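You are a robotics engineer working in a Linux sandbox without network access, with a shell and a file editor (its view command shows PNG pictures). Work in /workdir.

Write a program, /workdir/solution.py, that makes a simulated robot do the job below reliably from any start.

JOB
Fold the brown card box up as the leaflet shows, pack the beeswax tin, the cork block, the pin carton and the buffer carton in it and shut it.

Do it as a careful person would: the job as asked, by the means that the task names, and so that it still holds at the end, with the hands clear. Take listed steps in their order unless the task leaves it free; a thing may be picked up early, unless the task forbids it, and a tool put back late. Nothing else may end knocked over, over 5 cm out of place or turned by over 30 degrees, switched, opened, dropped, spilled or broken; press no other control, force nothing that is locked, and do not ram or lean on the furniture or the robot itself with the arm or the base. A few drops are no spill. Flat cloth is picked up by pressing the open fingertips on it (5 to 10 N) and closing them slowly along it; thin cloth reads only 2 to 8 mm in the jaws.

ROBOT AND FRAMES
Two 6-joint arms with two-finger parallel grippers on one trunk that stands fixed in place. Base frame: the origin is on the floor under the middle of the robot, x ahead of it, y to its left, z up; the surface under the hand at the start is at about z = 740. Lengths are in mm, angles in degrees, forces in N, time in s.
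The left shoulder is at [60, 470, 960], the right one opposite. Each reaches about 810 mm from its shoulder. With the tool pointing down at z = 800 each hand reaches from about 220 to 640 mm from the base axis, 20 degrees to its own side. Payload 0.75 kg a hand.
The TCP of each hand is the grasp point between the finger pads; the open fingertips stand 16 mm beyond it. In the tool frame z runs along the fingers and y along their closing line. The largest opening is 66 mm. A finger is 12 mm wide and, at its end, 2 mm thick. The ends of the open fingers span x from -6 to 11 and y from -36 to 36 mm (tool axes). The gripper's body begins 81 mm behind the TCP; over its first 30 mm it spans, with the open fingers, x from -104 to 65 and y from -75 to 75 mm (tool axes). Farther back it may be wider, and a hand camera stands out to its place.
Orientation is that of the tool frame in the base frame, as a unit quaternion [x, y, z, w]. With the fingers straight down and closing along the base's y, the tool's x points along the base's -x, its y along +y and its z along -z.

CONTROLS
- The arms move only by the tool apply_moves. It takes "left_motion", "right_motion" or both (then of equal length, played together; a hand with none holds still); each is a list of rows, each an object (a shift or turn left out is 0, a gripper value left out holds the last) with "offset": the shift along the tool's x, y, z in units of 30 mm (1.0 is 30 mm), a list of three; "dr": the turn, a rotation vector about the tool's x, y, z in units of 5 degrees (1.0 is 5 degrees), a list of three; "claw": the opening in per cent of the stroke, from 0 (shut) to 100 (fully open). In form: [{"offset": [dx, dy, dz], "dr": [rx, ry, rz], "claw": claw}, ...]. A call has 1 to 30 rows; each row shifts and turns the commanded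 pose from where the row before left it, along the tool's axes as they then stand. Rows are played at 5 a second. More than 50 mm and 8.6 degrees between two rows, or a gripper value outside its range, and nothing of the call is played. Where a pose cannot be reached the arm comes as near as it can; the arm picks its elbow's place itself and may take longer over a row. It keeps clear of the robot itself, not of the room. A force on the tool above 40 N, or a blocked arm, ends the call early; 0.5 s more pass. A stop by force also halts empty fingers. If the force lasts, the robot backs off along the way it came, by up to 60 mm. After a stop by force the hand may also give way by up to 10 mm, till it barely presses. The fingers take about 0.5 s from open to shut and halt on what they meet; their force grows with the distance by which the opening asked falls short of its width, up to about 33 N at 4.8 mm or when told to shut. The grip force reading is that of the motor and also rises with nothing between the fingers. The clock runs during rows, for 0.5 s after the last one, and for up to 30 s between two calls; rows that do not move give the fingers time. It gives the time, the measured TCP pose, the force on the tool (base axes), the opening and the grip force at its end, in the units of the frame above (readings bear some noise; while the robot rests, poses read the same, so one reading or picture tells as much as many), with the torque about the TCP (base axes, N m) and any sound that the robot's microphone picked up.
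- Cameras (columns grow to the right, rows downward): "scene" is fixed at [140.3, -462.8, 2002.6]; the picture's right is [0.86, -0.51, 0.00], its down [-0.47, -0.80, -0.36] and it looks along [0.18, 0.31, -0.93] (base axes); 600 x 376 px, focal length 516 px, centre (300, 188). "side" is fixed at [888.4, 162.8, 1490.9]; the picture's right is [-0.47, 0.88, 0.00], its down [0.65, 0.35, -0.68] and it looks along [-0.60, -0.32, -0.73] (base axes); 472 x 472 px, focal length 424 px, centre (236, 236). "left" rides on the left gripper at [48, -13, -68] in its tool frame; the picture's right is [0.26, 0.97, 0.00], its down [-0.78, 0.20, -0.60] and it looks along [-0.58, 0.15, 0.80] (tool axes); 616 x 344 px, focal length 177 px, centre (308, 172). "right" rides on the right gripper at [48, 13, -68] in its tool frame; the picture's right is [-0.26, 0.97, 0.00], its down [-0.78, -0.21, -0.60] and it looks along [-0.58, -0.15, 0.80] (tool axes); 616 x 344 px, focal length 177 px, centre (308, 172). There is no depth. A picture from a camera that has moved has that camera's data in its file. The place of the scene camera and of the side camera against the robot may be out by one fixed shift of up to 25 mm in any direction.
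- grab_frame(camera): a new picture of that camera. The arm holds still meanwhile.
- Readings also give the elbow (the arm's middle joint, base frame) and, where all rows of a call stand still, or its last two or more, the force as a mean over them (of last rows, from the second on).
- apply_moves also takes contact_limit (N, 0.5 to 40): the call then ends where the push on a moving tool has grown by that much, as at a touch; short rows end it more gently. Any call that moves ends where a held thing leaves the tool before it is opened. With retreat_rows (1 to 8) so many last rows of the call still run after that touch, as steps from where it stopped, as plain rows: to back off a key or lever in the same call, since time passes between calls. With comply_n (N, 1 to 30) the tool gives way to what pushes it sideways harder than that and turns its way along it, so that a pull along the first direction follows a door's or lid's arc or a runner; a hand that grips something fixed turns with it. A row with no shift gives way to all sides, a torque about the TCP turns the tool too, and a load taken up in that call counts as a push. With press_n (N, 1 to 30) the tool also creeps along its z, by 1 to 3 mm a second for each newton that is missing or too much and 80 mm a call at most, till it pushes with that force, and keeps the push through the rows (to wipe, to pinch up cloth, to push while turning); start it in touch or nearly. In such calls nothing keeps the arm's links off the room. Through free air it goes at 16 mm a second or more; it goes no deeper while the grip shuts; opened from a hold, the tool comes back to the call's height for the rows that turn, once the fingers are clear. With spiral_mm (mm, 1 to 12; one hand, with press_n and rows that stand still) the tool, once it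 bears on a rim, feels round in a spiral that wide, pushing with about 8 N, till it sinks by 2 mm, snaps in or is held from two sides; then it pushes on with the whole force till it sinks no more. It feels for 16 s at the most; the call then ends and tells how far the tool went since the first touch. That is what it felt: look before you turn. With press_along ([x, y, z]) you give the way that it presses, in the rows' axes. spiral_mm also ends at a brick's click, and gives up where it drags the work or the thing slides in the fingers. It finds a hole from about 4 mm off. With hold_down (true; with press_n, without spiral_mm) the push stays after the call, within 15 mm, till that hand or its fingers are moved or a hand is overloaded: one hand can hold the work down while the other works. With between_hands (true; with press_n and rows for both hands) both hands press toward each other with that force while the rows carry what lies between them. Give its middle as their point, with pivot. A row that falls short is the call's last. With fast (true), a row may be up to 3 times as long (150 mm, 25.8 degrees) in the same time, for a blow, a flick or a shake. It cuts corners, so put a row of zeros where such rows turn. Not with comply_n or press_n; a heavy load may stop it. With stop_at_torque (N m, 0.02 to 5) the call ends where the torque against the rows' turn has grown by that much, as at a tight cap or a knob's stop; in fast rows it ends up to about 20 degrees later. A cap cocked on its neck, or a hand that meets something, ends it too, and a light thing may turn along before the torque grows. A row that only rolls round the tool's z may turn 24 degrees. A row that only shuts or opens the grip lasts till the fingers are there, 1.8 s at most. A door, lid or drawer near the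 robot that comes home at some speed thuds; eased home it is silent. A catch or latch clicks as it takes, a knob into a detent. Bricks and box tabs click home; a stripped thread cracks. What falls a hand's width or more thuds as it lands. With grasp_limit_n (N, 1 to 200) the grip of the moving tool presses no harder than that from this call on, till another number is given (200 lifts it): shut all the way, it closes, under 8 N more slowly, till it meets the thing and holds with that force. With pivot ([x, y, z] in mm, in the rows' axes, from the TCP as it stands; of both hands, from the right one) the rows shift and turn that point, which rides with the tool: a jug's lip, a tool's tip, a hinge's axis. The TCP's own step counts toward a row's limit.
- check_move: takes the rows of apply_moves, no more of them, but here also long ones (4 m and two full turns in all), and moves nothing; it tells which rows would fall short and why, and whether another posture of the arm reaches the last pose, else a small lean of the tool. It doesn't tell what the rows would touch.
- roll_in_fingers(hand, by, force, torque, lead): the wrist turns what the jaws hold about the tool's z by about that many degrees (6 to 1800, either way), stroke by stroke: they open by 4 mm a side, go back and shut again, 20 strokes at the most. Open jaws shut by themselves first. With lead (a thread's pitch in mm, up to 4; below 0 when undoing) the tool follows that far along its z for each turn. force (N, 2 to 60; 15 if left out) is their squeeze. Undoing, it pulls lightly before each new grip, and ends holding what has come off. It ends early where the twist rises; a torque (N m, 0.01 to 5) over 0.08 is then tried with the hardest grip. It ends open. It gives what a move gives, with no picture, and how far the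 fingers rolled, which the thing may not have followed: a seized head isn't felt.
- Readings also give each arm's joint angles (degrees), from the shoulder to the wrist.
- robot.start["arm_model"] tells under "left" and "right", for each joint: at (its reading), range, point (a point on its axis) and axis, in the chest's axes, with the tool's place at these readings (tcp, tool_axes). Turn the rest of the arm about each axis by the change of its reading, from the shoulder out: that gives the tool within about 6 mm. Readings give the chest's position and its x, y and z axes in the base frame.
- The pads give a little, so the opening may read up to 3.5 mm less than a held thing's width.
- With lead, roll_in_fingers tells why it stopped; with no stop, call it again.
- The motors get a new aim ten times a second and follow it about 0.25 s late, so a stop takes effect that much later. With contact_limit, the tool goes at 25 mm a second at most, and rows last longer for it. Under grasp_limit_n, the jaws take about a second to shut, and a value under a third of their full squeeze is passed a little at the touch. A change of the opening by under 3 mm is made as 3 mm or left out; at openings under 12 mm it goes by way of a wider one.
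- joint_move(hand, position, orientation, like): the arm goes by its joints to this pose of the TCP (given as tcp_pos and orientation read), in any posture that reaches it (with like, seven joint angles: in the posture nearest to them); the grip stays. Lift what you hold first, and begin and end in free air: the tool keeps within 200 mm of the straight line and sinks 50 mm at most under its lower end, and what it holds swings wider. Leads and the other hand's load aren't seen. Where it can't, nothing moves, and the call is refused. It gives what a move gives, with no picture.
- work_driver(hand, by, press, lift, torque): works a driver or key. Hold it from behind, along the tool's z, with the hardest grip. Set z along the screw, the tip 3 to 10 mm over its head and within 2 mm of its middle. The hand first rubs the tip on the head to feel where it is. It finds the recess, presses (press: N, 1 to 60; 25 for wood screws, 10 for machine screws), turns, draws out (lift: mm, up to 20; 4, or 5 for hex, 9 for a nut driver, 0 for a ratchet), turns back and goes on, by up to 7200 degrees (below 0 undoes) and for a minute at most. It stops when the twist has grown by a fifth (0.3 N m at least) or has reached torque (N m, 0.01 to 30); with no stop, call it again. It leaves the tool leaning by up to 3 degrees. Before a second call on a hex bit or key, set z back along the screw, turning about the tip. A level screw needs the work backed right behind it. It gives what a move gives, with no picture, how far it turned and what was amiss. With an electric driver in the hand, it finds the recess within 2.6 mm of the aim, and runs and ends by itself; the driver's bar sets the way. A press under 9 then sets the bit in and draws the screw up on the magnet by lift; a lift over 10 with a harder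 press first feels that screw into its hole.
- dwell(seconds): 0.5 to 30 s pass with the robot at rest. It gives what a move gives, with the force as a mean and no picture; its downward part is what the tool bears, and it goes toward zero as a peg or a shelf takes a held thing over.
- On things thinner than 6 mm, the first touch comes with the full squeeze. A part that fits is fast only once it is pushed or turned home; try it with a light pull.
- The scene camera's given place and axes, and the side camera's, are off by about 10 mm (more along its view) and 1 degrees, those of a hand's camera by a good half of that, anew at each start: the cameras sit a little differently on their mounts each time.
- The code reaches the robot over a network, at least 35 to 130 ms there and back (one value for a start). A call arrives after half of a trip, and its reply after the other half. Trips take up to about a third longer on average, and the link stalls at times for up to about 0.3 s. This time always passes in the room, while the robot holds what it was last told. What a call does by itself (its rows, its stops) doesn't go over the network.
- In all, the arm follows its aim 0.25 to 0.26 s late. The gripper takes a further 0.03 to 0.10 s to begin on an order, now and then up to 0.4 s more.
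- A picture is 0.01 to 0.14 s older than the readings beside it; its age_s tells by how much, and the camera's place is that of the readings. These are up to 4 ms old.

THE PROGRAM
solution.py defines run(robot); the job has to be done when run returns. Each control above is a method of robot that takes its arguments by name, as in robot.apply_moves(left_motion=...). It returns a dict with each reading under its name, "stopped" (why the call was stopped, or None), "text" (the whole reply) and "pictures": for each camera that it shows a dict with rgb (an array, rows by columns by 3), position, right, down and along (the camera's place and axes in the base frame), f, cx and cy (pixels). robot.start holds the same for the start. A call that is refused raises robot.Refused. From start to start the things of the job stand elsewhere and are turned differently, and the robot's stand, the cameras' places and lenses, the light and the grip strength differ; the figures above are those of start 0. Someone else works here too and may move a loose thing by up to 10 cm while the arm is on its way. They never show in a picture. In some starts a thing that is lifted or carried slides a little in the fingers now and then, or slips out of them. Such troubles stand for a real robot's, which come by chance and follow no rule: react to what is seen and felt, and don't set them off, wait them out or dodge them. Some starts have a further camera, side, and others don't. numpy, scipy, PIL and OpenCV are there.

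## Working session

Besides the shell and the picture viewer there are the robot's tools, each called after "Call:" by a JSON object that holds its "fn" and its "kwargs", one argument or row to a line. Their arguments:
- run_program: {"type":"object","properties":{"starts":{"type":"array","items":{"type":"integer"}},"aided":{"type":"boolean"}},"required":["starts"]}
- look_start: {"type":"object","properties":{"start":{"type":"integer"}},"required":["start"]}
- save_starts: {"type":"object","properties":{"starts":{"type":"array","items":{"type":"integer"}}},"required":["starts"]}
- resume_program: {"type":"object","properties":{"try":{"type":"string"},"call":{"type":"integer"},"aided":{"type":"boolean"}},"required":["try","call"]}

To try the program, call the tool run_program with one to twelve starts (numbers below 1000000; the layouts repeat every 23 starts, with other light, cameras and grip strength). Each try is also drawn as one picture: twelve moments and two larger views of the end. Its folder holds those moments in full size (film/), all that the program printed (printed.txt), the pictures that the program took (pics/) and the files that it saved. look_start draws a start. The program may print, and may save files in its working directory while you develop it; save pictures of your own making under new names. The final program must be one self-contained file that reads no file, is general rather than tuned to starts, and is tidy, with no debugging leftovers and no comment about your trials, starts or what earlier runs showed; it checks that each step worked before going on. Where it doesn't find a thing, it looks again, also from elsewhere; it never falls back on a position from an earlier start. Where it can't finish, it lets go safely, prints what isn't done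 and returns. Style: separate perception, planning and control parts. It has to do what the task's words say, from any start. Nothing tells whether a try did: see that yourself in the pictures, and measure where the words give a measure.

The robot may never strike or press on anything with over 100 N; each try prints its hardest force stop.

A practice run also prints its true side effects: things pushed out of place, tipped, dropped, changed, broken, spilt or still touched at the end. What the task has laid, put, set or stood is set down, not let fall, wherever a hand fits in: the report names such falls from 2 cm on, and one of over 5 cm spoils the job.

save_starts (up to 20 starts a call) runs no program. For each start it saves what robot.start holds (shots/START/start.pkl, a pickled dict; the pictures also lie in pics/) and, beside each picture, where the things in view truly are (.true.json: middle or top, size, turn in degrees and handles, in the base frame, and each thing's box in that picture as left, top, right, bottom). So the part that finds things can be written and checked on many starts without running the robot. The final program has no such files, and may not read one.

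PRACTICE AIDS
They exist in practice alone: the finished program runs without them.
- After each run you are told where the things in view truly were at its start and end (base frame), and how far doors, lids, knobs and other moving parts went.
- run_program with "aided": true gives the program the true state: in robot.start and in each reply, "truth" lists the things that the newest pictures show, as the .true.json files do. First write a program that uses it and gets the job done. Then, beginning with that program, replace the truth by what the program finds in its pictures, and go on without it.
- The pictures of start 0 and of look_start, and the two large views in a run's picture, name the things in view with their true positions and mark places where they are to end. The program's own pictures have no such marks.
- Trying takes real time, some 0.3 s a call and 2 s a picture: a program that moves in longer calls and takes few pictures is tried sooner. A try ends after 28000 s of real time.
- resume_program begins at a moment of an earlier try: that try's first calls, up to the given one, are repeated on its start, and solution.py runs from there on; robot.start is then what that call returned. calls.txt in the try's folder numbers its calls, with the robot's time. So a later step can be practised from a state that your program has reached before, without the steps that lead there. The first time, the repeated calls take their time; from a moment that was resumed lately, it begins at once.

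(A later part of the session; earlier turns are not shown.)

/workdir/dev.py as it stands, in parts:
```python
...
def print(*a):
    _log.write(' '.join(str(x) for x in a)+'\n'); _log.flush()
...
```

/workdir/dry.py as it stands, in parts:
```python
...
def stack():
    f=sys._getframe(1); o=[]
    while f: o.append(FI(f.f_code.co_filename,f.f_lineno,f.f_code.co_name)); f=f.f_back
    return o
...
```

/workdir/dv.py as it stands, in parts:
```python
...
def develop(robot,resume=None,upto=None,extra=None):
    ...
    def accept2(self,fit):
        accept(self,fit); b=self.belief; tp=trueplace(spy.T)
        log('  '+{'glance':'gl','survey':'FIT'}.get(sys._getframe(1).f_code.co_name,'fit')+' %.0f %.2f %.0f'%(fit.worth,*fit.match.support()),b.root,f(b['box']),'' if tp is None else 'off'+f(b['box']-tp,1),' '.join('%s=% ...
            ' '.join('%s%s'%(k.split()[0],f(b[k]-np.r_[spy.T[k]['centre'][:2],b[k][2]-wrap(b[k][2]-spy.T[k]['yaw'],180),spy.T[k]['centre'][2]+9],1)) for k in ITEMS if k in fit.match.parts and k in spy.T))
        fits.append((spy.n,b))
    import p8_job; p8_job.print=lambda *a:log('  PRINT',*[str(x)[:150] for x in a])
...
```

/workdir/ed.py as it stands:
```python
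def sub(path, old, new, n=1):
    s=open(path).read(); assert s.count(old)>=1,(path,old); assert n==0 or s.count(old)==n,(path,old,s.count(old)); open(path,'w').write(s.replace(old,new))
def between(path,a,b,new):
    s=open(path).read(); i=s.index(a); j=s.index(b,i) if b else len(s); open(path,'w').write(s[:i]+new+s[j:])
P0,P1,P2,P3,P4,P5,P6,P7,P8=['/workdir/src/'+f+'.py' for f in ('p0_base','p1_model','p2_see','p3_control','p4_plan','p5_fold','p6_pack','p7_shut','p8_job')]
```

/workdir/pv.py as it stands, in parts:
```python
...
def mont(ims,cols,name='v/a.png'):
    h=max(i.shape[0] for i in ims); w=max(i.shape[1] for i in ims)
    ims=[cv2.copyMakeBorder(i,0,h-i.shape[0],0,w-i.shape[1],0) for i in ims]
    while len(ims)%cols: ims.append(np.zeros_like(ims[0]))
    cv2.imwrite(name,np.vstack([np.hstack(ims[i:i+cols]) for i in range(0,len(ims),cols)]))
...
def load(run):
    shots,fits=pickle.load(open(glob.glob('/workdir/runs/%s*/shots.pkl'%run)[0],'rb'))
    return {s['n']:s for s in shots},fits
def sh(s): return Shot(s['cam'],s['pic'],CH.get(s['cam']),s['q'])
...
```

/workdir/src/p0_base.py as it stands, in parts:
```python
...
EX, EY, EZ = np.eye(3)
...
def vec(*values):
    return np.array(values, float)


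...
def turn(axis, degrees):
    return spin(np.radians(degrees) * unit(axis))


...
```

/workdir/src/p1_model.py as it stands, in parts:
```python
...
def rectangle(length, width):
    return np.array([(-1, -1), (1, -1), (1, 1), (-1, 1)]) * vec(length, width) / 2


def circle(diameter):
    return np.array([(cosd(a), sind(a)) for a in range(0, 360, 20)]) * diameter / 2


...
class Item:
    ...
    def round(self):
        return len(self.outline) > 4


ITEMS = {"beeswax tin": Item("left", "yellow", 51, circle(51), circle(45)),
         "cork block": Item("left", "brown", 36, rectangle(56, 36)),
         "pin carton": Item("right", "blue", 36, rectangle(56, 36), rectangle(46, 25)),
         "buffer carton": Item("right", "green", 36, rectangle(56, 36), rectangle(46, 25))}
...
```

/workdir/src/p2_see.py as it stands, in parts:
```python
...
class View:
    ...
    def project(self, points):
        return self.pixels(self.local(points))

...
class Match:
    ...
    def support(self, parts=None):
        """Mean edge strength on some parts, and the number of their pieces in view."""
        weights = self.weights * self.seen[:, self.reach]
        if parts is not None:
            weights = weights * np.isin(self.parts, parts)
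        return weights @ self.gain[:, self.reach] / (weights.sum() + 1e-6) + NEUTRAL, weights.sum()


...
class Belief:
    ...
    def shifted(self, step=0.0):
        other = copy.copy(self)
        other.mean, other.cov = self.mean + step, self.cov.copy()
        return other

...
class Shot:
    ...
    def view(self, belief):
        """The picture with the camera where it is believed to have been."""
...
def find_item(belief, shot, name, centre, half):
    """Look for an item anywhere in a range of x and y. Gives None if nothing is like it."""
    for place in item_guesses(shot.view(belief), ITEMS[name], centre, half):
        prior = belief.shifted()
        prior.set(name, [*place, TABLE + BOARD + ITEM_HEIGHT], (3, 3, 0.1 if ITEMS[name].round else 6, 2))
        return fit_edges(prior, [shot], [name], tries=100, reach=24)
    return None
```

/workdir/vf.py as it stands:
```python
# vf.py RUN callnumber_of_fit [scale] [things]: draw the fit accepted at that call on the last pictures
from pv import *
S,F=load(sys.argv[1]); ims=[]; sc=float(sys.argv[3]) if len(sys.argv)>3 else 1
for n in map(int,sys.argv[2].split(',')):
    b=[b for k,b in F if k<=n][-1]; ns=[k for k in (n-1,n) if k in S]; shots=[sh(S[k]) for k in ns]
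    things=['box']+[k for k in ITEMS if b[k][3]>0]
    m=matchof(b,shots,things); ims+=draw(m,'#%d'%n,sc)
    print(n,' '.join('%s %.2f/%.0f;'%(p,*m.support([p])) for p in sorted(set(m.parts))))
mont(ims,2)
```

```bash
cd /workdir && ./L 080 15 19 | sed 's/LS=[^W]*WT=[^B]*//' | cut -c1-200
```

```text
== 15 fold the flap @ 295 t=886 real=0 
#296 approach:37 L(-56.9,61.8,131.8) e(1.1,-0.2,-0.9) P(2,-4,0) R(168.7,-50.2,173.7) e(-0.9,-0.2,-1.6) P(4,4,0)  | box=276,-23,-2 LS=90 RS=90 LFE=90 RFE=90 LBE=86 RBE=86 FW=89 WT=80 IW=98 BW=42 LW=104
  gl 65 0.64 173 base (278,-22,-2) off(2.0,1.5,-0.3) LS=89(-1) RS=90(-0) LFE=89(-0) RFE=90(-0) LBE=88(+2) RBE=88(+1) FW=89(-0) WT=79(-1) IW=99(+1) BW=43(+1) LW=103(-0) RW=105(+2) 
#299 hold_down:45 L(-58.3,63.2,55.9) e(-0.3,1.2,0.2) P(-1,1,-2)  |  
#300 hold_down:46 L(-57.8,64.2,46.6) e(0.2,2.2,-1.1) P(-1,2,-14)  | box=277,-23,-2 
#301 fold_flap:337 R(189.6,-50.1,100.3) e(2.0,-0.8,0.1) P(-1,-2,-2)  | WT=82 
#302 fold_flap:338 R(83.2,-51.5,166.7) e(0.7,-1.5,0.2) P(-4,-4,1)  | box=276,-23,-3/t1 LBE=88 WT=84 IW=95 LID=3 
#303 take_hold:55 R(112.0,-51.7,155.2) e(-0.2,-1.7,-2.2) P(5,4,1) w1.9  |  
#304 fold_flap:340 R(169.6,-50.9,111.7) e(-0.4,-0.9,0.8) P(-1,-1,-3) w1.9  | box=277,-23,-2 RBE=88 WT=86 IW=93 FLAP=102 
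#305 fold_flap:341  | box=276,-23,-3 WT=88 FLAP=104 
#306 fold_flap:342 R(172.9,-50.6,113.3) e(-1.4,-0.6,-1.0) P(3,2,-1) w1.9  | box=276,-23,-2 IW=91 LID=1 FLAP=64 
#307 let_go:65 R(155.5,-48.2,172.4) e(-1.0,1.8,0.8) P(-1,0,2) w29.8  | FLAP=61 
#308 lift:33 L(-58.0,61.1,90.5) e(-0.0,-0.9,0.5) P(0,0,2)  |  
  FIT 98 0.61 273 base (278,-21,-2) off(2.0,1.7,-0.3) LS=89(-1) RS=90(-0) LFE=89(-0) RFE=89(-0) LBE=89(+1) RBE=90(+2) FW=89(-0) WT=79(-8) IW=99(+8) BW=43(+1) FLAP=61(+0) LW=102(-1) RW=105(+2) 
== 16 pack the beeswax tin @ 311 t=947 real=46 
#312 approach:37 L(-12.1,66.9,75.6) e(0.9,0.9,-2.4) P(-1,0,-1) R(-12.6,-66.2,75.7) e(0.4,-0.2,-2.3) P(0,0,-1)  |  
  gl 106 0.64 280 base (277,-21,-2) off(1.0,1.7,-0.4) LS=90(-0) RS=91(+0) LFE=89(-0) RFE=90(-0) LBE=87(-0) RBE=88(+0) FW=90(+1) WT=80(-8) IW=100(+9) BW=43(+1) FLAP=61(+0) LW=103(-1) RW=104(+1) 
#315 slide:120 L(-13.5,65.7,19.0) e(-0.6,-0.3,2.0) P(0,0,-1) R(-13.2,-66.0,18.1) e(-0.3,-0.0,1.1) P(0,-1,-2)  |  
#316 slide:121 L(-15.4,68.0,2.7) e(-2.5,2.0,-0.3) P(2,-4,-12) R(-14.9,-68.2,1.4) e(-1.9,-2.2,-1.6) P(1,4,-11)  |  
#317 slide:122 L(55.0,71.2,2.9) e(1.6,1.1,-0.1) P(5,-4,-9) R(56.3,-63.4,2.2) e(2.0,-1.5,-0.8) P(5,4,-8)  | box=344,-22,-2 BW=44 
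#318 lift:33 L(54.0,69.7,88.1) e(0.6,-0.4,-1.9) P(0,0,2) R(53.9,-60.8,90.6) e(-0.5,1.2,0.6) P(0,1,3)  |  
  FIT 104 0.61 291 base (345,-20,-2) off(1.4,1.8,-0.1) LS=89(-1) RS=90(-0) LFE=89(-0) RFE=89(-0) LBE=88(+1) RBE=89(+2) FW=90(+0) WT=79(-8) IW=99(+8) BW=44(+0) FLAP=58(-3) LW=103(+0) RW=104(+1) 
#322 locate:223 L(22.6,320.9,220.1) e(-0.0,-0.3,0.1) P(-3,2,1)  |  
#324 locate:223 L(-21.7,168.8,218.9) e(-0.0,-0.7,-1.1) P(3,-3,1)  |  
  fit 2 0.46 9 base (345,-20,-2) off(1.3,1.8,-0.1) LS=89(-1) RS=90(-0) LFE=89(-0) RFE=89(-0) LBE=88(+1) RBE=89(+2) FW=90(+0) WT=79(-8) IW=99(+8) BW=44(+0) FLAP=58(-3) LW=103(+0) RW=104(+1) beeswax(0.4
#326 pick_up:71 L(53.3,283.2,87.2) e(1.9,-0.1,1.5) P(-4,2,2)  |  
  fit 6 0.52 29 base (345,-20,-2) off(1.1,1.8,-0.1) LS=89(-1) RS=90(-0) LFE=89(-0) RFE=89(-0) LBE=88(+1) RBE=89(+2) FW=90(+0) WT=79(-8) IW=99(+8) BW=44(+0) FLAP=58(-3) LW=103(+0) RW=104(+1) beeswax(1.
#328 pick_up:77 L(65.7,275.8,42.8) e(-0.9,-0.2,0.7) P(1,-1,-1)  |  
#329 pick_up:78 L(75.8,271.2,13.4) e(0.3,0.2,-0.5) P(2,-2,-2)  | cork=358,294,758/y-116 
#330 take_hold:55 L(77.8,270.5,13.6) e(2.3,-0.5,-0.4) P(1,0,-2) w49.2  | beeswax=428,248,758/y-124 
#331 carry:94 L(75.4,272.7,63.6) e(-0.2,1.7,-1.4) P(-1,0,4) w49.2  | beeswax=426,250,808/y-124 
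#332 carry:94 L(2.0,63.5,63.5) e(-1.1,2.0,-1.5) P(2,-3,0) w49.2  | beeswax=349,47,809/y175 
#333 carry:94 L(2.6,62.5,33.0) e(-0.5,1.0,-2.0) P(-1,0,-1) w49.2  | beeswax=349,45,779/y175 
#334 carry:94 L(2.6,62.5,32.8) e(-0.6,1.0,-2.2) P(-1,0,-1) w49.2  | beeswax=349,45,778/y175 
#335 carry:94 L(1.7,63.8,6.5) e(-1.5,2.3,-2.5) P(0,-1,-5) w49.2  | beeswax=349,47,752/y175 
#336 let_go:65 L(2.5,61.3,33.6) e(-0.7,-0.2,-0.4) P(0,0,3) w59.0  | box=345,-23,-2 beeswax=349,46,752/y175 
#337 lift:33 L(1.2,62.9,110.3) e(-1.9,1.4,0.3) P(0,0,2) w59.0  |  
#338 confirm:231 L(1.6,62.6,110.8) e(-1.6,1.1,0.8) P(-1,2,2)  |  
  fit 75 0.57 243 base (346,-22,-2) off(0.9,1.3,-0.2) LS=90(+0) RS=89(-1) LFE=90(+0) RFE=90(+0) LBE=87(-0) RBE=89(+2) FW=89(-0) WT=79(-8) IW=99(+8) BW=44(+1) FLAP=59(-2) LW=103(-0) RW=104(+1) beeswax(
  FIT 103 0.62 279 base (346,-21,-2) off(0.9,2.3,-0.2) LS=90(-0) RS=90(-0) LFE=89(-0) RFE=90(+0) LBE=87(+0) RBE=90(+2) FW=89(+0) WT=79(-8) IW=99(+8) BW=44(+0) FLAP=59(-2) LW=104(+1) RW=104(+1) 
== 17 pack the cork block @ 342 t=994 real=77 
#343 locate:223 L(21.4,321.1,221.1) e(-0.1,-0.6,1.1) P(-4,2,-1)  |  
  fit 5 0.73 11 base (346,-21,-2) off(0.9,2.3,-0.2) LS=90(-0) RS=90(-0) LFE=89(-0) RFE=90(+0) LBE=87(+0) RBE=90(+2) FW=89(+0) WT=79(-8) IW=99(+8) BW=44(+0) FLAP=59(-2) LW=104(+1) RW=104(+1) cork(0.3,1
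#345 pick_up:71 L(12.0,338.1,85.7) e(1.9,0.0,0.2) P(-1,1,-1)  |  
  fit 7 0.67 18 base (346,-21,-2) off(1.0,2.4,-0.2) LS=90(-0) RS=90(-0) LFE=89(-0) RFE=90(+0) LBE=87(+0) RBE=90(+2) FW=89(+0) WT=79(-8) IW=99(+8) BW=44(+0) FLAP=59(-2) LW=104(+1) RW=104(+1) cork(0.2,2
#347 pick_up:77 L(3.0,324.1,42.5) e(-0.3,-0.3,-0.5) P(-1,0,-2)  |  
#348 pick_up:78 L(-0.8,316.0,14.7) e(0.3,1.0,-0.1) P(-1,0,-2)  |  
#349 take_hold:55 L(-2.8,314.9,13.3) e(-1.8,-0.1,-1.5) P(0,-1,-4) w35.0  | cork=357,295,758/y-116 
#350 carry:94 L(-1.9,314.7,64.6) e(-0.9,-0.3,-0.4) P(0,1,3) w35.0  | cork=358,295,809/y-116 
#351 carry:94 L(-14.6,1.4,62.9) e(-1.6,1.4,-2.1) P(3,-3,-1) w35.0  | cork=331,-17,809/y-92/t1 
#352 carry:94 L(-12.6,0.6,34.0) e(0.4,0.6,-1.0) P(-1,1,-2) w35.0  | cork=332,-19,780/y-92 
#353 carry:94 L(-13.5,0.8,32.2) e(-0.5,0.8,-2.8) P(0,0,-2) w35.0  | cork=331,-18,778/y-92/t1 
#354 carry:94 L(-14.4,2.0,6.6) e(-1.4,2.0,-2.4) P(1,-1,-4) w35.0  | cork=331,-17,752/y-92/t1 
#355 let_go:65 L(-14.1,1.4,34.0) e(-1.1,1.4,0.0) P(0,1,3) w44.2  | box=341,-22,-2 beeswax=346,46,752/y175 cork=328,-17,752/y-91 
#356 lift:33 L(-14.2,0.2,108.9) e(-1.2,0.2,-1.1) P(0,0,3) w44.2  |  
#357 confirm:231 L(-13.8,0.4,109.8) e(-0.8,0.4,-0.2) P(-1,0,3)  |  
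  fit 40 0.62 116 base (344,-20,-2) off(3.2,2.2,-0.1) LS=89(-1) RS=89(-1) LFE=90(+0) RFE=90(+0) LBE=87(+0) RBE=89(+2) FW=89(-1) WT=79(-8) IW=99(+8) BW=44(+1) FLAP=59(-2) LW=104(+1) RW=104(+1) cork(1.8
  FIT 104 0.62 282 base (343,-20,-2) off(1.8,1.6,0.4) LS=90(-0) RS=90(-0) LFE=89(-0) RFE=90(+0) LBE=88(+1) RBE=90(+2) FW=89(+0) WT=79(-8) IW=99(+8) BW=44(+0) FLAP=58(-3) LW=104(+1) RW=104(+1) 
== 18 pack the pin carton @ 361 t=1026 real=97 
#362 locate:223 R(42.7,-279.0,215.5) e(-2.4,-0.5,-4.5) P(-4,-2,0)  |  
  fit 6 0.63 16 base (343,-20,-2) off(1.8,1.6,0.4) LS=90(-0) RS=90(-0) LFE=89(-0) RFE=90(+0) LBE=88(+1) RBE=90(+2) FW=89(+0) WT=79(-8) IW=99(+8) BW=44(+0) FLAP=58(-3) LW=104(+1) RW=104(+1) pin(1.9,2.1
#364 pick_up:71 R(120.9,-271.6,84.2) e(0.0,-0.3,-1.3) P(-2,-1,-1)  |  
  fit 8 0.61 23 base (343,-21,-2) off(1.8,1.5,0.4) LS=90(-0) RS=90(-0) LFE=89(-0) RFE=90(+0) LBE=88(+1) RBE=90(+2) FW=89(+0) WT=79(-8) IW=99(+8) BW=44(+0) FLAP=58(-3) LW=104(+1) RW=104(+1) pin(2.9,4.4
#366 pick_up:77 R(126.2,-255.6,42.1) e(-0.4,-1.3,-0.8) P(4,2,-1)  | pin=433,-267,758/y-112 
#367 pick_up:78 R(138.7,-244.1,30.6) e(8.9,0.4,15.8) P(10,8,-28)  | pin=443,-259,758/y-114 buffer=382,-254,758/y-99 
#368 take_hold:55 R(138.6,-231.7,30.8) e(8.7,12.9,16.1) P(4,0,-20)  | pin=468,-257,758/y-114 buffer=382,-253,758/y-99 
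  PRINT Interrupted: the fingers have not got their hold
#369 let_go:65 L(15.5,142.4,176.6) e(-1.9,1.3,1.6) P(-1,2,2)  |  
#370 lift:33 L(15.5,142.4,176.7) e(-1.9,1.3,1.7) P(-2,1,0)  | buffer=383,-253,758/y-99 
#371 let_go:65 R(123.1,-261.7,64.7) e(1.4,2.1,-1.0) P(-3,-2,2)  | pin=460,-268,758/y-114 
#372 lift:33 R(122.2,-261.2,150.1) e(0.4,2.5,0.1) P(0,0,2)  |  
  FIT 101 0.60 288 base (343,-21,-2) off(1.9,1.5,0.4) LS=90(-0) RS=90(-0) LFE=89(-0) RFE=89(-0) LBE=89(+2) RBE=90(+2) FW=90(+0) WT=79(-8) IW=99(+8) BW=44(+0) FLAP=57(-3) LW=102(-1) RW=104(+1) 
#376 locate:223 R(44.7,-276.7,219.8) e(-0.4,1.6,-0.2) P(-3,-2,1)  |  
  fit 6 0.63 17 base (343,-21,-2) off(1.9,1.4,0.4) LS=90(-0) RS=90(-0) LFE=89(-0) RFE=89(-0) LBE=89(+2) RBE=90(+2) FW=90(+0) WT=79(-8) IW=99(+8) BW=44(+0) FLAP=57(-3) LW=102(-1) RW=104(+1) pin(0.8,1.9
#378 pick_up:71 R(118.3,-264.0,85.4) e(1.4,0.4,-0.3) P(0,0,-0)  |  
  fit 7 0.59 23 base (343,-21,-2) off(1.9,1.3,0.3) LS=90(-0) RS=90(-0) LFE=89(-0) RFE=89(-0) LBE=89(+2) RBE=90(+2) FW=90(+0) WT=79(-8) IW=99(+8) BW=44(+0) FLAP=57(-3) LW=102(-1) RW=104(+1) pin(2.8,4.2
#380 pick_up:77 R(124.3,-248.3,42.9) e(0.5,-1.1,-0.5) P(3,1,-2)  |  
#381 pick_up:78 R(127.1,-238.6,14.1) e(-0.6,-0.9,-1.2) P(4,1,-2)  |  
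#382 take_hold:55 R(127.7,-237.6,14.4) e(0.1,0.1,-0.8) P(3,1,-0) w35.0  | pin=459,-268,758/y-114 
#383 carry:94 R(125.9,-236.4,64.4) e(-1.7,1.3,-0.6) P(0,-1,4) w35.0  | pin=458,-267,808/y-114/t1 
#384 carry:94 R(32.1,-5.9,64.0) e(-1.9,-1.9,-1.0) P(3,3,1) w35.0  | pin=373,-34,810/y-92 
#385 carry:94 R(32.3,-5.5,33.3) e(-1.7,-1.5,-1.7) P(0,-1,-1) w35.0  | pin=373,-33,779/y-92 
#386 carry:94 R(33.0,-4.6,33.1) e(-1.0,-0.6,-1.9) P(-1,-1,-0) w35.0  | pin=374,-33,779/y-92 
#387 carry:94 R(32.4,-6.0,6.2) e(-1.6,-2.0,-2.8) P(1,2,-4) w35.0  | pin=373,-33,752/y-92 
#388 let_go:65 R(33.1,-5.2,34.7) e(-0.9,-1.2,0.7) P(-1,0,2) w44.2  | cork=325,-17,752/y-93 
#389 lift:33 R(32.9,-5.5,111.4) e(-1.1,-1.5,1.4) P(0,0,2) w44.2  |  
#390 confirm:231 R(32.6,-5.3,114.1) e(-1.4,-1.3,4.1) P(1,0,2)  |  
  fit 41 0.56 136 base (344,-21,-1) off(2.6,0.6,0.6) LS=89(-1) RS=89(-1) LFE=90(+0) RFE=90(+0) LBE=88(+1) RBE=90(+2) FW=89(-0) WT=79(-8) IW=99(+8) BW=44(+0) FLAP=59(-1) LW=103(-1) RW=104(+1) pin(1.2,4
  FIT 98 0.60 281 base (343,-21,-2) off(1.9,1.2,0.4) LS=90(-0) RS=90(-0) LFE=89(-0) RFE=89(-0) LBE=89(+1) RBE=89(+2) FW=90(+0) WT=79(-8) IW=99(+8) BW=44(+0) FLAP=58(-2) LW=104(+0) RW=105(+1) 
== 19 pack the buffer carton @ 394 t=1078 real=128 
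#395 locate:223 R(44.7,-278.0,222.2) e(-0.3,0.0,2.2) P(-3,-3,0)  |  
  fit 10 0.76 19 base (343,-21,-2) off(1.9,1.2,0.4) LS=90(-0) RS=90(-0) LFE=89(-0) RFE=89(-0) LBE=89(+1) RBE=89(+2) FW=90(+0) WT=79(-8) IW=99(+8) BW=44(+0) FLAP=58(-2) LW=104(+0) RW=105(+1) buffer(1.1
#397 pick_up:71 R(45.2,-251.6,84.1) e(0.6,0.6,-1.4) P(-2,0,-2)  |  
  fit 8 0.66 21 base (343,-21,-2) off(1.9,1.1,0.4) LS=90(-0) RS=90(-0) LFE=89(-0) RFE=89(-0) LBE=89(+1) RBE=89(+2) FW=90(+0) WT=79(-8) IW=99(+8) BW=44(+0) FLAP=58(-2) LW=104(+0) RW=105(+1) buffer(2.7,
#399 pick_up:77 R(48.1,-234.7,44.1) e(-0.1,0.1,1.4) P(3,1,-2)  |  
#400 pick_up:78 R(49.4,-224.9,14.7) e(-0.0,-0.3,0.2) P(2,1,-1)  |  
#401 take_hold:55 R(51.8,-223.1,14.5) e(2.4,1.6,0.0) P(2,0,-2) w34.6  | buffer=385,-253,758/y-99 
#402 carry:94 R(48.7,-223.0,64.8) e(-0.8,1.7,-0.2) P(1,0,3) w34.6  | buffer=382,-254,809/y-99 
#403 carry:94 R(-18.1,-60.7,63.8) e(-2.1,-0.7,-1.2) P(3,3,-1) w34.6  | buffer=321,-89,809/y-92 
#404 carry:94 R(-16.6,-59.6,34.4) e(-0.6,0.4,-0.6) P(0,-1,-2) w34.6  | buffer=322,-88,780/y-92 
#405 carry:94 R(-16.4,-59.6,34.2) e(-0.4,0.4,-0.8) P(-1,-1,-2) w34.6  |  
#406 carry:94 R(-16.9,-60.9,6.7) e(-0.9,-0.9,-2.3) P(-1,-1,-5) w34.6  | box=340,-23,-3 beeswax=346,46,752/y174 cork=323,-17,752/y-94 pin=371,-34,752/y-93 buffer=321,-89,752/y-92 
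#407 let_go:65 R(-16.4,-60.4,33.0) e(-0.4,-0.4,-1.0) P(-1,0,2) w44.6  | box=337,-24,-4 beeswax=345,44,752/y173 cork=321,-18,752/y-95 pin=368,-36,752/y-94 buffer=317,-90,752/y-93 
#408 lift:33 R(-17.2,-59.9,109.6) e(-1.2,0.1,-0.4) P(0,0,4) w44.6  |  
#409 confirm:231 R(-16.4,-60.7,110.1) e(-0.4,-0.7,0.1) P(0,0,3)  |  
  fit 64 0.57 231 base (340,-22,-4) off(3.0,2.2,-0.1) LS=89(-1) RS=91(+0) LFE=90(+0) RFE=90(+0) LBE=88(+1) RBE=88(+1) FW=89(-0) WT=79(-8) IW=99(+8) BW=44(+1) FLAP=58(-3) LW=103(-0) RW=104(+1) buffer(3
  FIT 97 0.60 279 base (338,-23,-4) off(1.5,1.5,-0.2) LS=90(-0) RS=90(-0) LFE=89(-0) RFE=90(+0) LBE=88(+1) RBE=89(+1) FW=90(+0) WT=79(-8) IW=99(+8) BW=44(+0) FLAP=60(-1) LW=104(+1) RW=104(+1) 
```

```bash
cd /workdir && ./L 080 20 21 | sed 's/LS=[^W]*WT=[^B]*//' | cut -c1-220 | head -60
```

```text
== 20 shut the lid @ 413 t=1107 real=146 
#414 approach:37 L(-21.7,106.1,105.6) e(-2.7,-0.4,-1.4) P(0,0,-2) w25.9 R(209.8,-44.7,159.0) e(-1.4,1.3,-4.2) P(4,3,0)  |  
  gl 56 0.59 169 base (339,-23,-4) off(1.7,1.2,-0.0) LS=90(+0) RS=90(-1) LFE=90(+0) RFE=90(+0) LBE=89(+2) RBE=89(+1) FW=89(+0) WT=80(-8) IW=100(+8) BW=44(+1) FLAP=62(+1) LW=103(-0) RW=104(+1) 
#417 pinch:50 L(-8.9,105.5,69.1) e(-0.9,-1.2,0.1) P(1,-2,-1) w25.9  |  
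#418 pinch:51 L(3.4,106.2,27.4) e(-1.6,-0.6,0.4) P(2,-2,-2) w25.9  |  
#419 take_hold:55 L(5.6,104.1,27.5) e(0.6,-2.6,0.5) P(1,-1,-1) w2.2  | box=338,-27,-4 beeswax=346,42,753/y173 cork=322,-20,752/y-95 pin=369,-39,753/y-94 buffer=318,-92,752/y-93 
#420 swing_lid:41 R(221.8,-45.9,99.5) e(0.7,0.1,1.4) P(-2,-1,-2)  | box=337,-27,-5 BW=39 FLAP=70 beeswax=345,42,752/y172 cork=321,-20,752/y-96 pin=368,-39,752/y-95 buffer=316,-92,752/y-94 
#421 swing_lid:42 R(29.9,-45.1,145.6) e(-4.5,2.4,1.2) P(1,-1,-7)  | box=334,-27,-6 LBE=90 LID=26 FLAP=62 beeswax=344,41,752/y171 cork=318,-20,752/y-97 pin=366,-40,752/y-96 buffer=313,-92,752/y-95 
#422 let_go:65 L(-24.3,107.4,63.8) e(-1.2,0.6,0.8) P(-2,3,3) w24.0  | box=335,-27,-5 beeswax=344,42,752/y172 cork=319,-20,752/y-97 
#423 swing_lid:44 L(-45.9,225.0,76.8) e(-0.9,-1.8,-0.2) P(-1,2,2) w24.0  | RBE=90 BW=91 
#424 swing_lid:45 R(-23.1,-49.4,77.5) e(-0.5,-1.9,-3.6) P(0,-1,-2)  | box=335,-28,-5 LID=73 beeswax=344,41,752/y172 cork=319,-21,752/y-97 pin=366,-41,752/y-96 buffer=314,-93,752/y-94 
#425 tuck_flap:50 L(7.5,145.5,114.7) e(-0.4,3.5,-2.2) P(3,-1,-0)  |  
  gl 25 0.48 127 base (335,-27,-6) off(0.5,0.9,-0.5) LS=91(+2) RS=89(-1) LFE=89(-0) RFE=90(+0) LBE=89(-1) RBE=89(-1) FW=90(+0) WT=80(-8) IW=100(+8) BW=90(-0) LID=72(-1) FLAP=64(+3) LW=100(-3) RW=104(+1) 
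#428 tuck_flap:52 L(1.4,13.5,69.9) e(-6.5,1.5,-5.0) P(4,-3,-2)  |  
#429 tuck_flap:52 L(4.3,12.2,71.1) e(-3.6,0.2,-3.8) P(3,-3,-1)  |  
#430 tuck_flap:52 L(4.4,12.1,71.1) e(-3.5,0.1,-3.8) P(3,-3,-2)  |  
#431 tuck_flap:53 L(5.9,12.7,63.6) e(-2.0,0.7,-3.3) P(2,-2,-2)  |  
#432 tuck_flap:55 R(-64.1,-47.3,120.9) e(-0.7,-3.6,-1.9) P(-1,-1,3)  |  
#433 tuck_flap:56 R(-89.5,-6.5,53.1) e(-2.1,-0.9,-0.7) P(0,-1,-2)  |  
#434 tuck_flap:56 R(-87.1,-7.4,52.3) e(0.3,-1.8,-1.5) P(1,0,-2)  |  
#435 tuck_flap:56 R(-87.0,-7.6,51.9) e(0.3,-2.0,-1.9) P(0,0,-1)  |  
#436 tuck_flap:58 L(5.5,13.4,62.4) e(-2.3,1.4,-4.5) P(0,-2,-3) R(-53.5,-5.8,54.4) e(1.8,-0.1,0.6) P(4,6,-3)  | box=341,-28,-3 LID=76 FLAP=72 beeswax=348,41,752/y174 cork=325,-22,752/y-94 pin=373,-40,752/y-93 buffer=322,-
#437 tuck_flap:60 L(6.7,13.2,58.4) e(1.7,1.2,0.2) P(-2,-4,-18)  | box=342,-29,-3 BW=88 LID=81 FLAP=63 beeswax=348,41,752/y174/t1 buffer=323,-94,752/y-92 
#438 tuck_flap:61 L(8.9,12.6,59.8) e(3.9,0.6,1.6) P(1,-1,-2) R(-84.3,-6.6,60.0) e(1.1,-1.0,1.3) P(-2,-4,2)  | FLAP=61 beeswax=348,40,752/y174 
#439 tuck_flap:62 L(10.5,11.9,55.6) e(7.0,-0.1,8.4) P(2,-6,-23)  | BW=86 LID=85 FLAP=53 LW=100 beeswax=348,39,752/y174 cork=325,-23,752/y-94 pin=374,-40,752/y-93 buffer=323,-94,752/y-92/t1 
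#440 lift:33 L(8.5,12.6,122.1) e(5.0,0.6,2.1) P(-1,1,2) R(-85.8,-6.6,120.4) e(-0.5,-1.0,0.4) P(0,0,2)  | box=333,-28,-2 LBE=88 BW=72 LID=60 beeswax=338,40,752/y174 cork=316,-22,752/y-93 pin=365,-39,752/y-92 buffer=314,-9
#441 hover:108 L(9.1,141.3,177.4) e(2.6,0.0,2.4) P(-3,3,1) R(17.3,-113.8,161.6) e(-16.0,23.6,-13.4) P(-2,-3,1) w53.0  | box=332,-25,-1 RBE=88 LID=48 beeswax=338,43,752/y175 cork=316,-20,752/y-93 pin=365,-36,752/y-92 buff
  FIT 94 0.61 275 base (334,-24,-1) off(2.2,0.8,-0.5) LS=90(+0) RS=90(+0) LFE=90(+0) RFE=90(+0) LBE=88(+0) RBE=87(-1) FW=90(+0) WT=80(-8) IW=100(+8) BW=54(-18) LID=46(-2) FLAP=53(+1) LW=98(-2) RW=104(+1) 
#445 approach:37 L(-18.5,105.6,106.4) e(0.5,-0.9,-0.6) P(0,0,-2) w25.7 R(185.4,-47.0,180.8) e(1.2,-0.9,-1.9) P(3,3,-0)  |  
  gl 31 0.56 102 base (335,-24,-2) off(2.6,0.7,-0.5) LS=90(+0) RS=89(-1) LFE=90(+0) RFE=90(+0) LBE=88(+1) RBE=87(-1) FW=90(+0) WT=80(-8) IW=100(+8) BW=54(-18) LID=46(-2) FLAP=53(+1) LW=100(+0) RW=104(+1) 
#448 pinch:50 L(-9.1,105.7,70.9) e(-0.7,-0.9,1.9) P(1,-2,-1) w25.7  | BW=52 
#449 pinch:51 L(4.5,106.1,28.3) e(-0.0,-0.6,1.3) P(1,-2,-1) w25.7  |  
#450 take_hold:55 L(5.6,104.8,27.3) e(1.1,-1.9,0.3) P(2,-2,-3) w1.9  | box=333,-28,-1 beeswax=338,41,752/y175 cork=316,-21,752/y-93 pin=365,-38,752/y-91 buffer=315,-93,752/y-90 
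#451 swing_lid:41 R(193.7,-45.7,116.0) e(-0.5,0.4,-1.7) P(0,-1,-1)  | buffer=316,-93,752/y-90 
#452 swing_lid:42 R(32.9,-48.2,142.1) e(-1.5,-0.7,-2.3) P(-1,-1,-0)  | LID=58 
#453 let_go:65 L(-22.9,108.0,63.6) e(0.6,1.3,0.6) P(-2,3,3) w24.0  |  
#454 swing_lid:44 L(-45.8,225.1,78.3) e(-0.4,-1.6,1.3) P(-1,3,2) w24.0  | BW=62 
#455 swing_lid:45 R(7.8,-48.6,129.1) e(30.4,-1.0,48.0) P(1,0,-4)  | box=332,-28,-2 RS=92 RBE=102 BW=70 LID=64 RW=115 beeswax=337,41,752/y175 cork=315,-21,752/y-93 pin=364,-38,752/y-92 buffer=314,-93,752/y-91 stopped in r
  PRINT Interrupted: stopped in row 16 (right hand): the force on the tool passed its limit at 42 N (the readings are from after the stop); the commanded pose is now the m
#456 let_go:65 R(1.1,-52.4,131.7) e(2.6,-2.8,-3.0) P(0,-4,2)  | box=328,-31,-4 beeswax=335,38,752/y173 cork=311,-24,752/y-95 pin=360,-42,752/y-94 buffer=308,-96,752/y-93 
#457 lift:33 R(0.3,-52.7,147.6) e(1.8,-3.1,-2.4) P(-1,0,2)  | LID=58 RW=104 buffer=307,-96,752/y-93 
#458 let_go:65 L(-78.9,228.6,121.2) e(0.5,2.5,-0.7) P(-1,3,2) w37.9  | RBE=89 BW=62 
#459 lift:33 L(-78.3,227.3,149.9) e(1.0,1.2,-0.1) P(0,2,2) w37.9  |  
#460 hover:108 L(16.8,141.9,170.8) e(0.5,1.4,-4.2) P(3,-2,1) R(18.7,-148.3,158.0) e(-4.9,-8.9,-17.0) P(0,-1,2) w59.5  | box=331,-70,-12 BW=52 LID=48 FLAP=56 beeswax=350,-10,752/y163 cork=315,-64,752/y-105 pin=361,-89,752
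  FIT 88 0.59 274 base (333,-69,-12) off(1.5,1.2,-0.4) LS=89(-0) RS=92(+0) LFE=90(+0) RFE=89(-0) LBE=85(-2) RBE=86(-2) FW=90(+1) WT=80(-8) IW=100(+8) BW=52(+0) LID=48(-0) FLAP=55(-0) LW=102(+2) RW=104(+0) 
#466 approach:37 L(-20.2,105.9,104.7) e(-1.2,-0.6,-2.3) P(0,-2,-2) w25.2 R(188.3,-46.4,178.3) e(-0.7,-0.3,-1.1) P(2,4,-1)  |  
  gl 28 0.56 97 base (333,-69,-12) off(1.8,0.9,-0.4) LS=90(+1) RS=89(-2) LFE=90(+0) RFE=90(-0) LBE=87(-1) RBE=88(+0) FW=90(+0) WT=80(-8) IW=100(+8) BW=53(+1) LID=47(-1) FLAP=55(-0) LW=98(-2) RW=104(+0) 
#469 pinch:50 L(-8.8,106.5,69.4) e(-0.3,-0.3,0.4) P(2,-2,-1) w25.2  |  
#470 pinch:51 L(4.3,105.2,26.4) e(-0.2,-1.6,-0.6) P(2,-3,-2) w25.2  |  
#471 take_hold:55 L(6.4,104.8,26.9) e(1.9,-2.0,-0.1) P(2,-3,-4) w1.9  | box=331,-72,-13 beeswax=351,-11,752/y163 cork=316,-65,752/y-106 pin=361,-90,752/y-103 buffer=300,-133,752/y-102 
#472 swing_lid:41 R(197.9,-44.9,114.6) e(-1.1,1.1,0.1) P(-1,-1,-1)  | box=331,-73,-13 pin=361,-91,752/y-103 
#473 swing_lid:42 R(32.6,-47.7,140.7) e(-1.8,-0.1,-3.7) P(-1,-2,-2)  | box=332,-73,-13 LID=59 pin=362,-91,752/y-103 
#474 let_go:65 L(-23.9,106.5,63.0) e(-0.4,-0.3,0.0) P(-2,4,2) w24.0  |  
#475 swing_lid:44 L(-44.4,224.5,75.1) e(1.1,-2.3,-1.9) P(-3,4,2) w24.0  | BW=63 
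#476 swing_lid:45 R(12.4,-46.1,131.5) e(35.0,1.4,50.5) P(1,-2,-4)  | box=329,-71,-13 RBE=103 LID=64 RW=108 beeswax=349,-10,752/y163 cork=314,-64,752/y-106 pin=359,-89,752/y-103 buffer=297,-132,752/y-102 stopped in row 14
  PRINT Interrupted: stopped in row 14 (right hand): the force on the tool passed its limit at 43 N (the readings are from after the stop); the commanded pose is now the m
#477 let_go:65 R(9.8,-50.7,133.7) e(4.6,-3.8,-2.3) P(-1,-4,2)  | box=328,-73,-13 RBE=99 beeswax=348,-12,752/y162 cork=312,-66,752/y-107 pin=357,-92,752/y-104 buffer=295,-134,752/y-103 
#478 lift:33 R(8.2,-51.5,147.4) e(3.0,-4.6,-2.6) P(0,1,2)  | RBE=88 LID=58 RW=104 
#479 let_go:65 L(-78.3,226.8,115.6) e(0.5,1.1,-3.0) P(-2,2,1) w37.9  | BW=61 
#480 lift:33 L(-79.0,227.2,147.2) e(-0.2,1.5,-2.8) P(0,0,2) w37.9  |  
```

```bash
cd /workdir && cat pv.py | head -40; grep "  fit" runs/080_start8/log.txt | sed 's/LS=.*RW=[0-9]*([-+0-9]*)//' ; python3 vf.py 080_start8 323,327,346,379,398,410 1 >/dev/null
```

```text
"""offline perception helpers"""
import sys,glob,pickle,time
sys.path.insert(0,'/workdir/src')
from p2_see import *
np.set_printoptions(precision=1,suppress=True,linewidth=200)
TN={n:'brown card box '+n.replace(' wing',' lid wing').replace('flap','lid flap') for n in CREASES}
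def truebox(T):
    b=T['brown card box']; ang={n:T.get(TN[n],{}).get('now',0.) for n in CREASES}
    if b['tilt']>20:
        t=T['brown card box back wall']; y=-unit(vec(*t['axis'][:2],0)); x=np.cross(y,EZ)
        return Box(vec(*t['pivot'][:2],740)-61.5*x,np.degrees(np.arctan2(x[1],x[0])),ang,'lid')
    return Box(vec(*b['centre'][:2],740),b['yaw']+90,ang)
def tippose(p):
    h=p['cam']; R=Rotation.from_quat(p['reading'][h+'_orientation']).as_matrix(); return np.array(p['reading'][h+'_tcp_pos'])+16*R[:,2],R
def draw(match,txt='',sc=1):
    ims=[]
    for view,edges in match.scenes:
        im=cv2.resize(view.rgb[...,::-1],None,fx=sc,fy=sc,interpolation=cv2.INTER_CUBIC)
        px=view.project(edges.points); ch=((px>-2)&(px<view.size+2)).all(1)&(view.local(edges.points)[:,2]>25); ch[0]=True
        _,_,_,st,seen=profiles(view,edges,4); e=edges.take(ch)
        for p,a,s,ok,c in zip(e.points,e.along,st[:,3:5].max(1),seen[:,4],e.kinds):
            if ok: cv2.line(im,*[tuple(int(x) for x in (view.project(p+k*a*.25)+.5)*sc*16-8) for k in(1,-1)],[(255,0,0),(0,130,0),(255,255,0)][c] if s>0.4 else (0,0,255) if c<2 else (255,0,255),1,cv2.LINE_AA,4)
        cv2.putText(im,txt,(3,14),0,0.45,(0,0,0),3); cv2.putText(im,txt,(3,14),0,0.45,(255,255,255),1); ims.append(im)
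    return ims
_m=pickle.load(open('/workdir/shots/0/start.pkl','rb'))
CH={h:Chain(_m['arm_model'][h],np.array(_m['chest position'])) for h in HANDS}
def mkshot(p):
    h=p['cam']
    if h not in HANDS: return Shot(h,p['pic'])
    tip,R=tippose(p); return Shot(h,p['pic'],CH[h],CH[h].inverse(tip,R,np.radians(np.array(p['reading'][h+'_joint angles'])[JOINTS]))[0])
def mont(ims,cols,name='v/a.png'):
    h=max(i.shape[0] for i in ims); w=max(i.shape[1] for i in ims)
    ims=[cv2.copyMakeBorder(i,0,h-i.shape[0],0,w-i.shape[1],0) for i in ims]
    while len(ims)%cols: ims.append(np.zeros_like(ims[0]))
    cv2.imwrite(name,np.vstack([np.hstack(ims[i:i+cols]) for i in range(0,len(ims),cols)]))
import json
def shot(s):
    S=pickle.load(open('shots/%d/start.pkl'%s,'rb')); T={}
    for f in glob.glob('shots/%d/pics/*.true.json'%s):
        j=json.load(open(f)); j=j if isinstance(j,list) else j.get('things',j)
  fit 2 0.46 9 base (345,-20,-2) off(1.3,1.8,-0.1)  beeswax(0.4,0.8,-56.0,0.2)
  fit 6 0.52 29 base (345,-20,-2) off(1.1,1.8,-0.1)  beeswax(1.9,0.9,-56.0,-1.1)
  fit 75 0.57 243 base (346,-22,-2) off(0.9,1.3,-0.2)  beeswax(1.3,0.0,-87.1,-0.2)
  fit 5 0.73 11 base (346,-21,-2) off(0.9,2.3,-0.2)  cork(0.3,1.8,-1.4,0.0)
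  fit 7 0.67 18 base (346,-21,-2) off(1.0,2.4,-0.2)  cork(0.2,2.0,-0.8,-0.2)
  fit 40 0.62 116 base (344,-20,-2) off(3.2,2.2,-0.1)  cork(1.8,1.2,-0.5,-0.2)
  fit 6 0.63 16 base (343,-20,-2) off(1.8,1.6,0.4)  pin(1.9,2.1,0.2,0.0)
  fit 8 0.61 23 base (343,-21,-2) off(1.8,1.5,0.4)  pin(2.9,4.4,0.1,-0.3)
  fit 6 0.63 17 base (343,-21,-2) off(1.9,1.4,0.4)  pin(0.8,1.9,2.7,0.2)
  fit 7 0.59 23 base (343,-21,-2) off(1.9,1.3,0.3)  pin(2.8,4.2,0.2,0.3)
  fit 41 0.56 136 base (344,-21,-1) off(2.6,0.6,0.6)  pin(1.2,4.6,0.4,-0.2)
  fit 10 0.76 19 base (343,-21,-2) off(1.9,1.2,0.4)  buffer(1.1,2.2,-0.3,0.1)
  fit 8 0.66 21 base (343,-21,-2) off(1.9,1.1,0.4)  buffer(2.7,4.2,0.2,-0.5)
  fit 64 0.57 231 base (340,-22,-4) off(3.0,2.2,-0.1)  buffer(3.3,5.6,0.2,-0.3)
```

View /workdir/v/a.png

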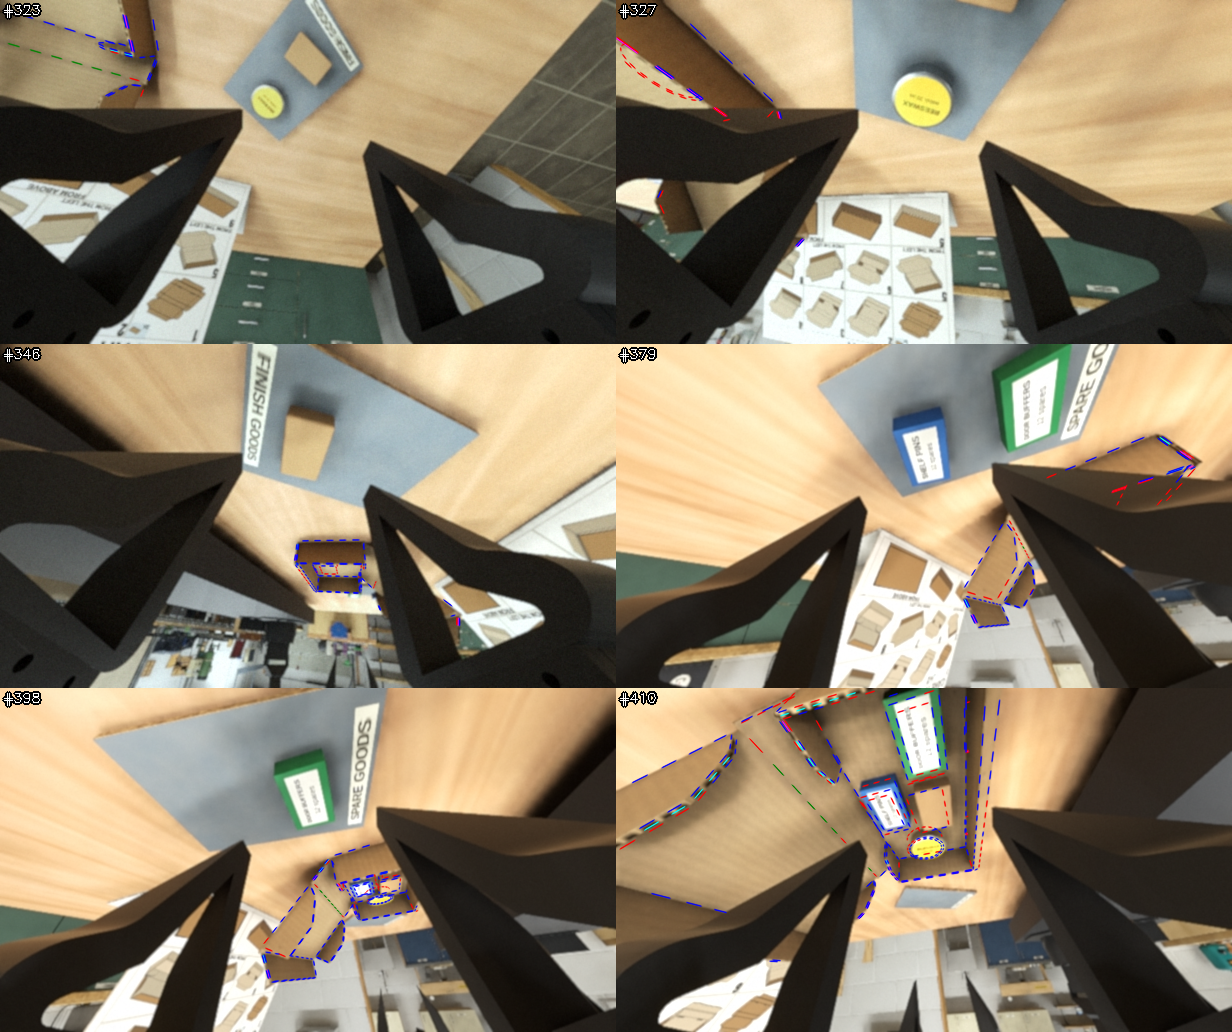

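```bash
cd /workdir && tail -12 pv.py; cat > t12.py <<'E'
from pv import *
S,F=load('080_start8'); ims=[]
for n,name in ((327,'beeswax tin'),(346,'cork block'),(379,'pin carton'),(398,'buffer carton'),(339,'beeswax tin'),(410,'buffer carton')):
    b=[b for k,b in F if k<=n][-1]; print(n,[k for k,b in F if k<=n][-1],b[name]); v=sh(S[n]).view(b); p=b[name]
    g=np.stack(np.meshgrid(np.arange(-40,40,.2),np.arange(-32,32,.2),[0.]),-1)[:,:,0]@turn(EZ,p[2]).T+p[[0,1,3]]
    im=cv2.remap(v.rgb[...,::-1].copy(),v.project(g).astype(np.float32),None,cv2.INTER_CUBIC)
    for o in (ITEMS[name].outline,ITEMS[name].label):
        if o is not None:
            for c in o: cv2.circle(im,tuple(((c+(40,32))*5).astype(int).tolist()),2,(0,0,255),-1)
    c=(v.position-p[[0,1,3]])@turn(EZ,p[2]); cv2.putText(im,'%d cam %s'%(n,np.round(c)),(3,14),0,0.45,(0,0,0),1); ims.append(im)
mont(ims,3)
E
python3 t12.py
```

```text
import json
def shot(s):
    S=pickle.load(open('shots/%d/start.pkl'%s,'rb')); T={}
    for f in glob.glob('shots/%d/pics/*.true.json'%s):
        j=json.load(open(f)); j=j if isinstance(j,list) else j.get('things',j)
        for t in j: T[t['name']]=t
    return S,T
def load(run):
    shots,fits=pickle.load(open(glob.glob('/workdir/runs/%s*/shots.pkl'%run)[0],'rb'))
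    return {s['n']:s for s in shots},fits
def sh(s): return Shot(s['cam'],s['pic'],CH.get(s['cam']),s['q'])
def matchof(b,shots,things,reach=4): return Match([s.scene(b,things) for s in shots],reach)
327 327 [350.5  41.2  87.9 761. ]
346 346 [333.  -20.1  87.8 761. ]
379 379 [376.8 -25.7  88.3 761. ]
398 398 [325.2 -80.4  88.4 761. ]
339 339 [350.3  46.   87.9 760.8]
410 410 [320.3 -84.4  87.2 760.7]
```

View /workdir/v/a.png

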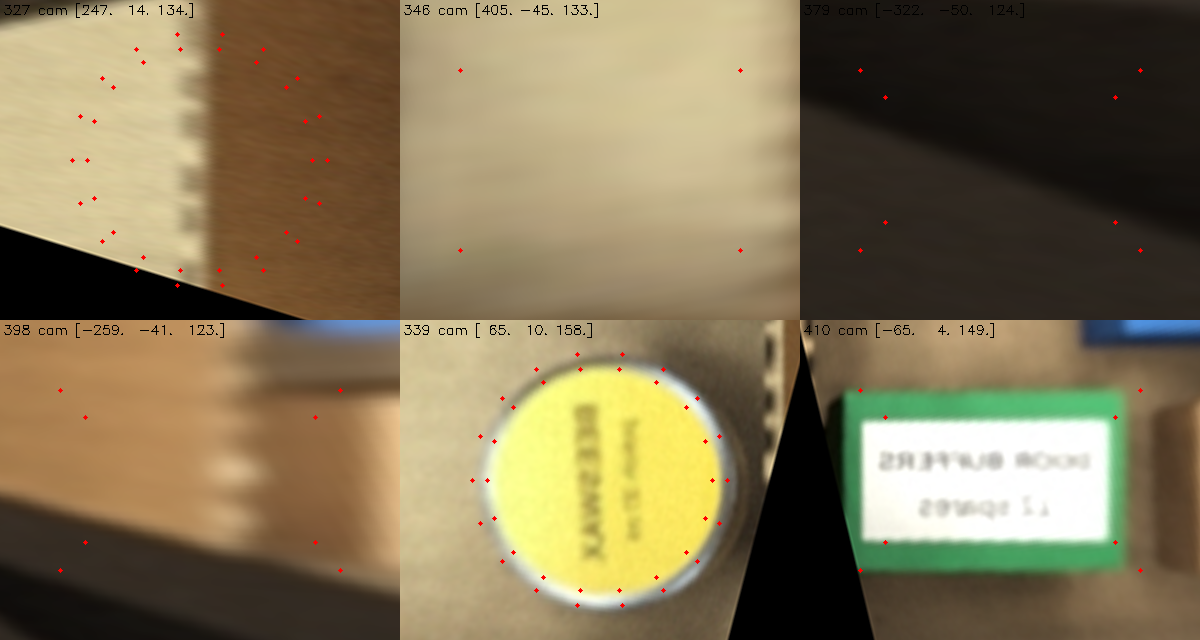

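```bash
cd /workdir && python3 - <<'E'
from ed import *
sub('dv.py',"fits.append((spy.n,b))","fits.append((spy.n,b.shifted()))")
sub(P1,"rectangle(46, 25)","rectangle(49.5, 24.5)",2)
sub(P1,"circle(45)","circle(46)")
E
cat > t12.py <<'E'
from pv import *
S,F=load('080_start8'); ims=[]
for n,name in ((327,'beeswax tin'),(346,'cork block'),(379,'pin carton'),(398,'buffer carton'),(325,'beeswax tin'),(344,'cork block')):
    b=[b for k,b in F if k<=n][-1]; T=S[n]['T'][name]; fit=find_item(b,sh(S[n]),name,T['centre'][:2],(70,70)); b=fit.belief;  v=sh(S[n]).view(b); p=b[name]
    print(n,p[[0,1,3]]-T['centre']-vec(0,0,9),fit.match.support())
    g=np.stack(np.meshgrid(np.arange(-50,50,.25),np.arange(-40,40,.25),[0.]),-1)[:,:,0]@turn(EZ,p[2]).T+p[[0,1,3]]
    im=cv2.remap(v.rgb[...,::-1].copy(),v.project(g).astype(np.float32),None,cv2.INTER_CUBIC)
    for o in (ITEMS[name].outline,ITEMS[name].label):
        if o is not None:
            for c in o: cv2.circle(im,tuple(((c+(50,40))*4).astype(int).tolist()),2,(0,0,255),-1)
    c=(v.position-p[[0,1,3]])@turn(EZ,p[2]); cv2.putText(im,'%d cam %s'%(n,np.round(c)),(3,14),0,0.45,(0,0,0),1); ims.append(im)
mont(ims,3)
E
python3 t12.py
```

```text
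327 [ 2.   1.  -1.3] (np.float64(0.522479849831671), np.float64(27.628392393941283))
346 [0.4 2.4 0. ] (np.float64(0.6630708369133405), np.float64(18.04380457369127))
379 [ 2.4  3.1 -0.1] (np.float64(0.6951586140831909), np.float64(20.14904659272987))
398 [ 2.2  3.  -0.1] (np.float64(0.7154143822586061), np.float64(18.84006751714424))
325 [ 2.4 -0.6  0.1] (np.float64(0.43460142571219174), np.float64(8.673916436468375))
344 [0.3 1.8 0. ] (np.float64(0.7278214607851812), np.float64(10.674774862960883))
```

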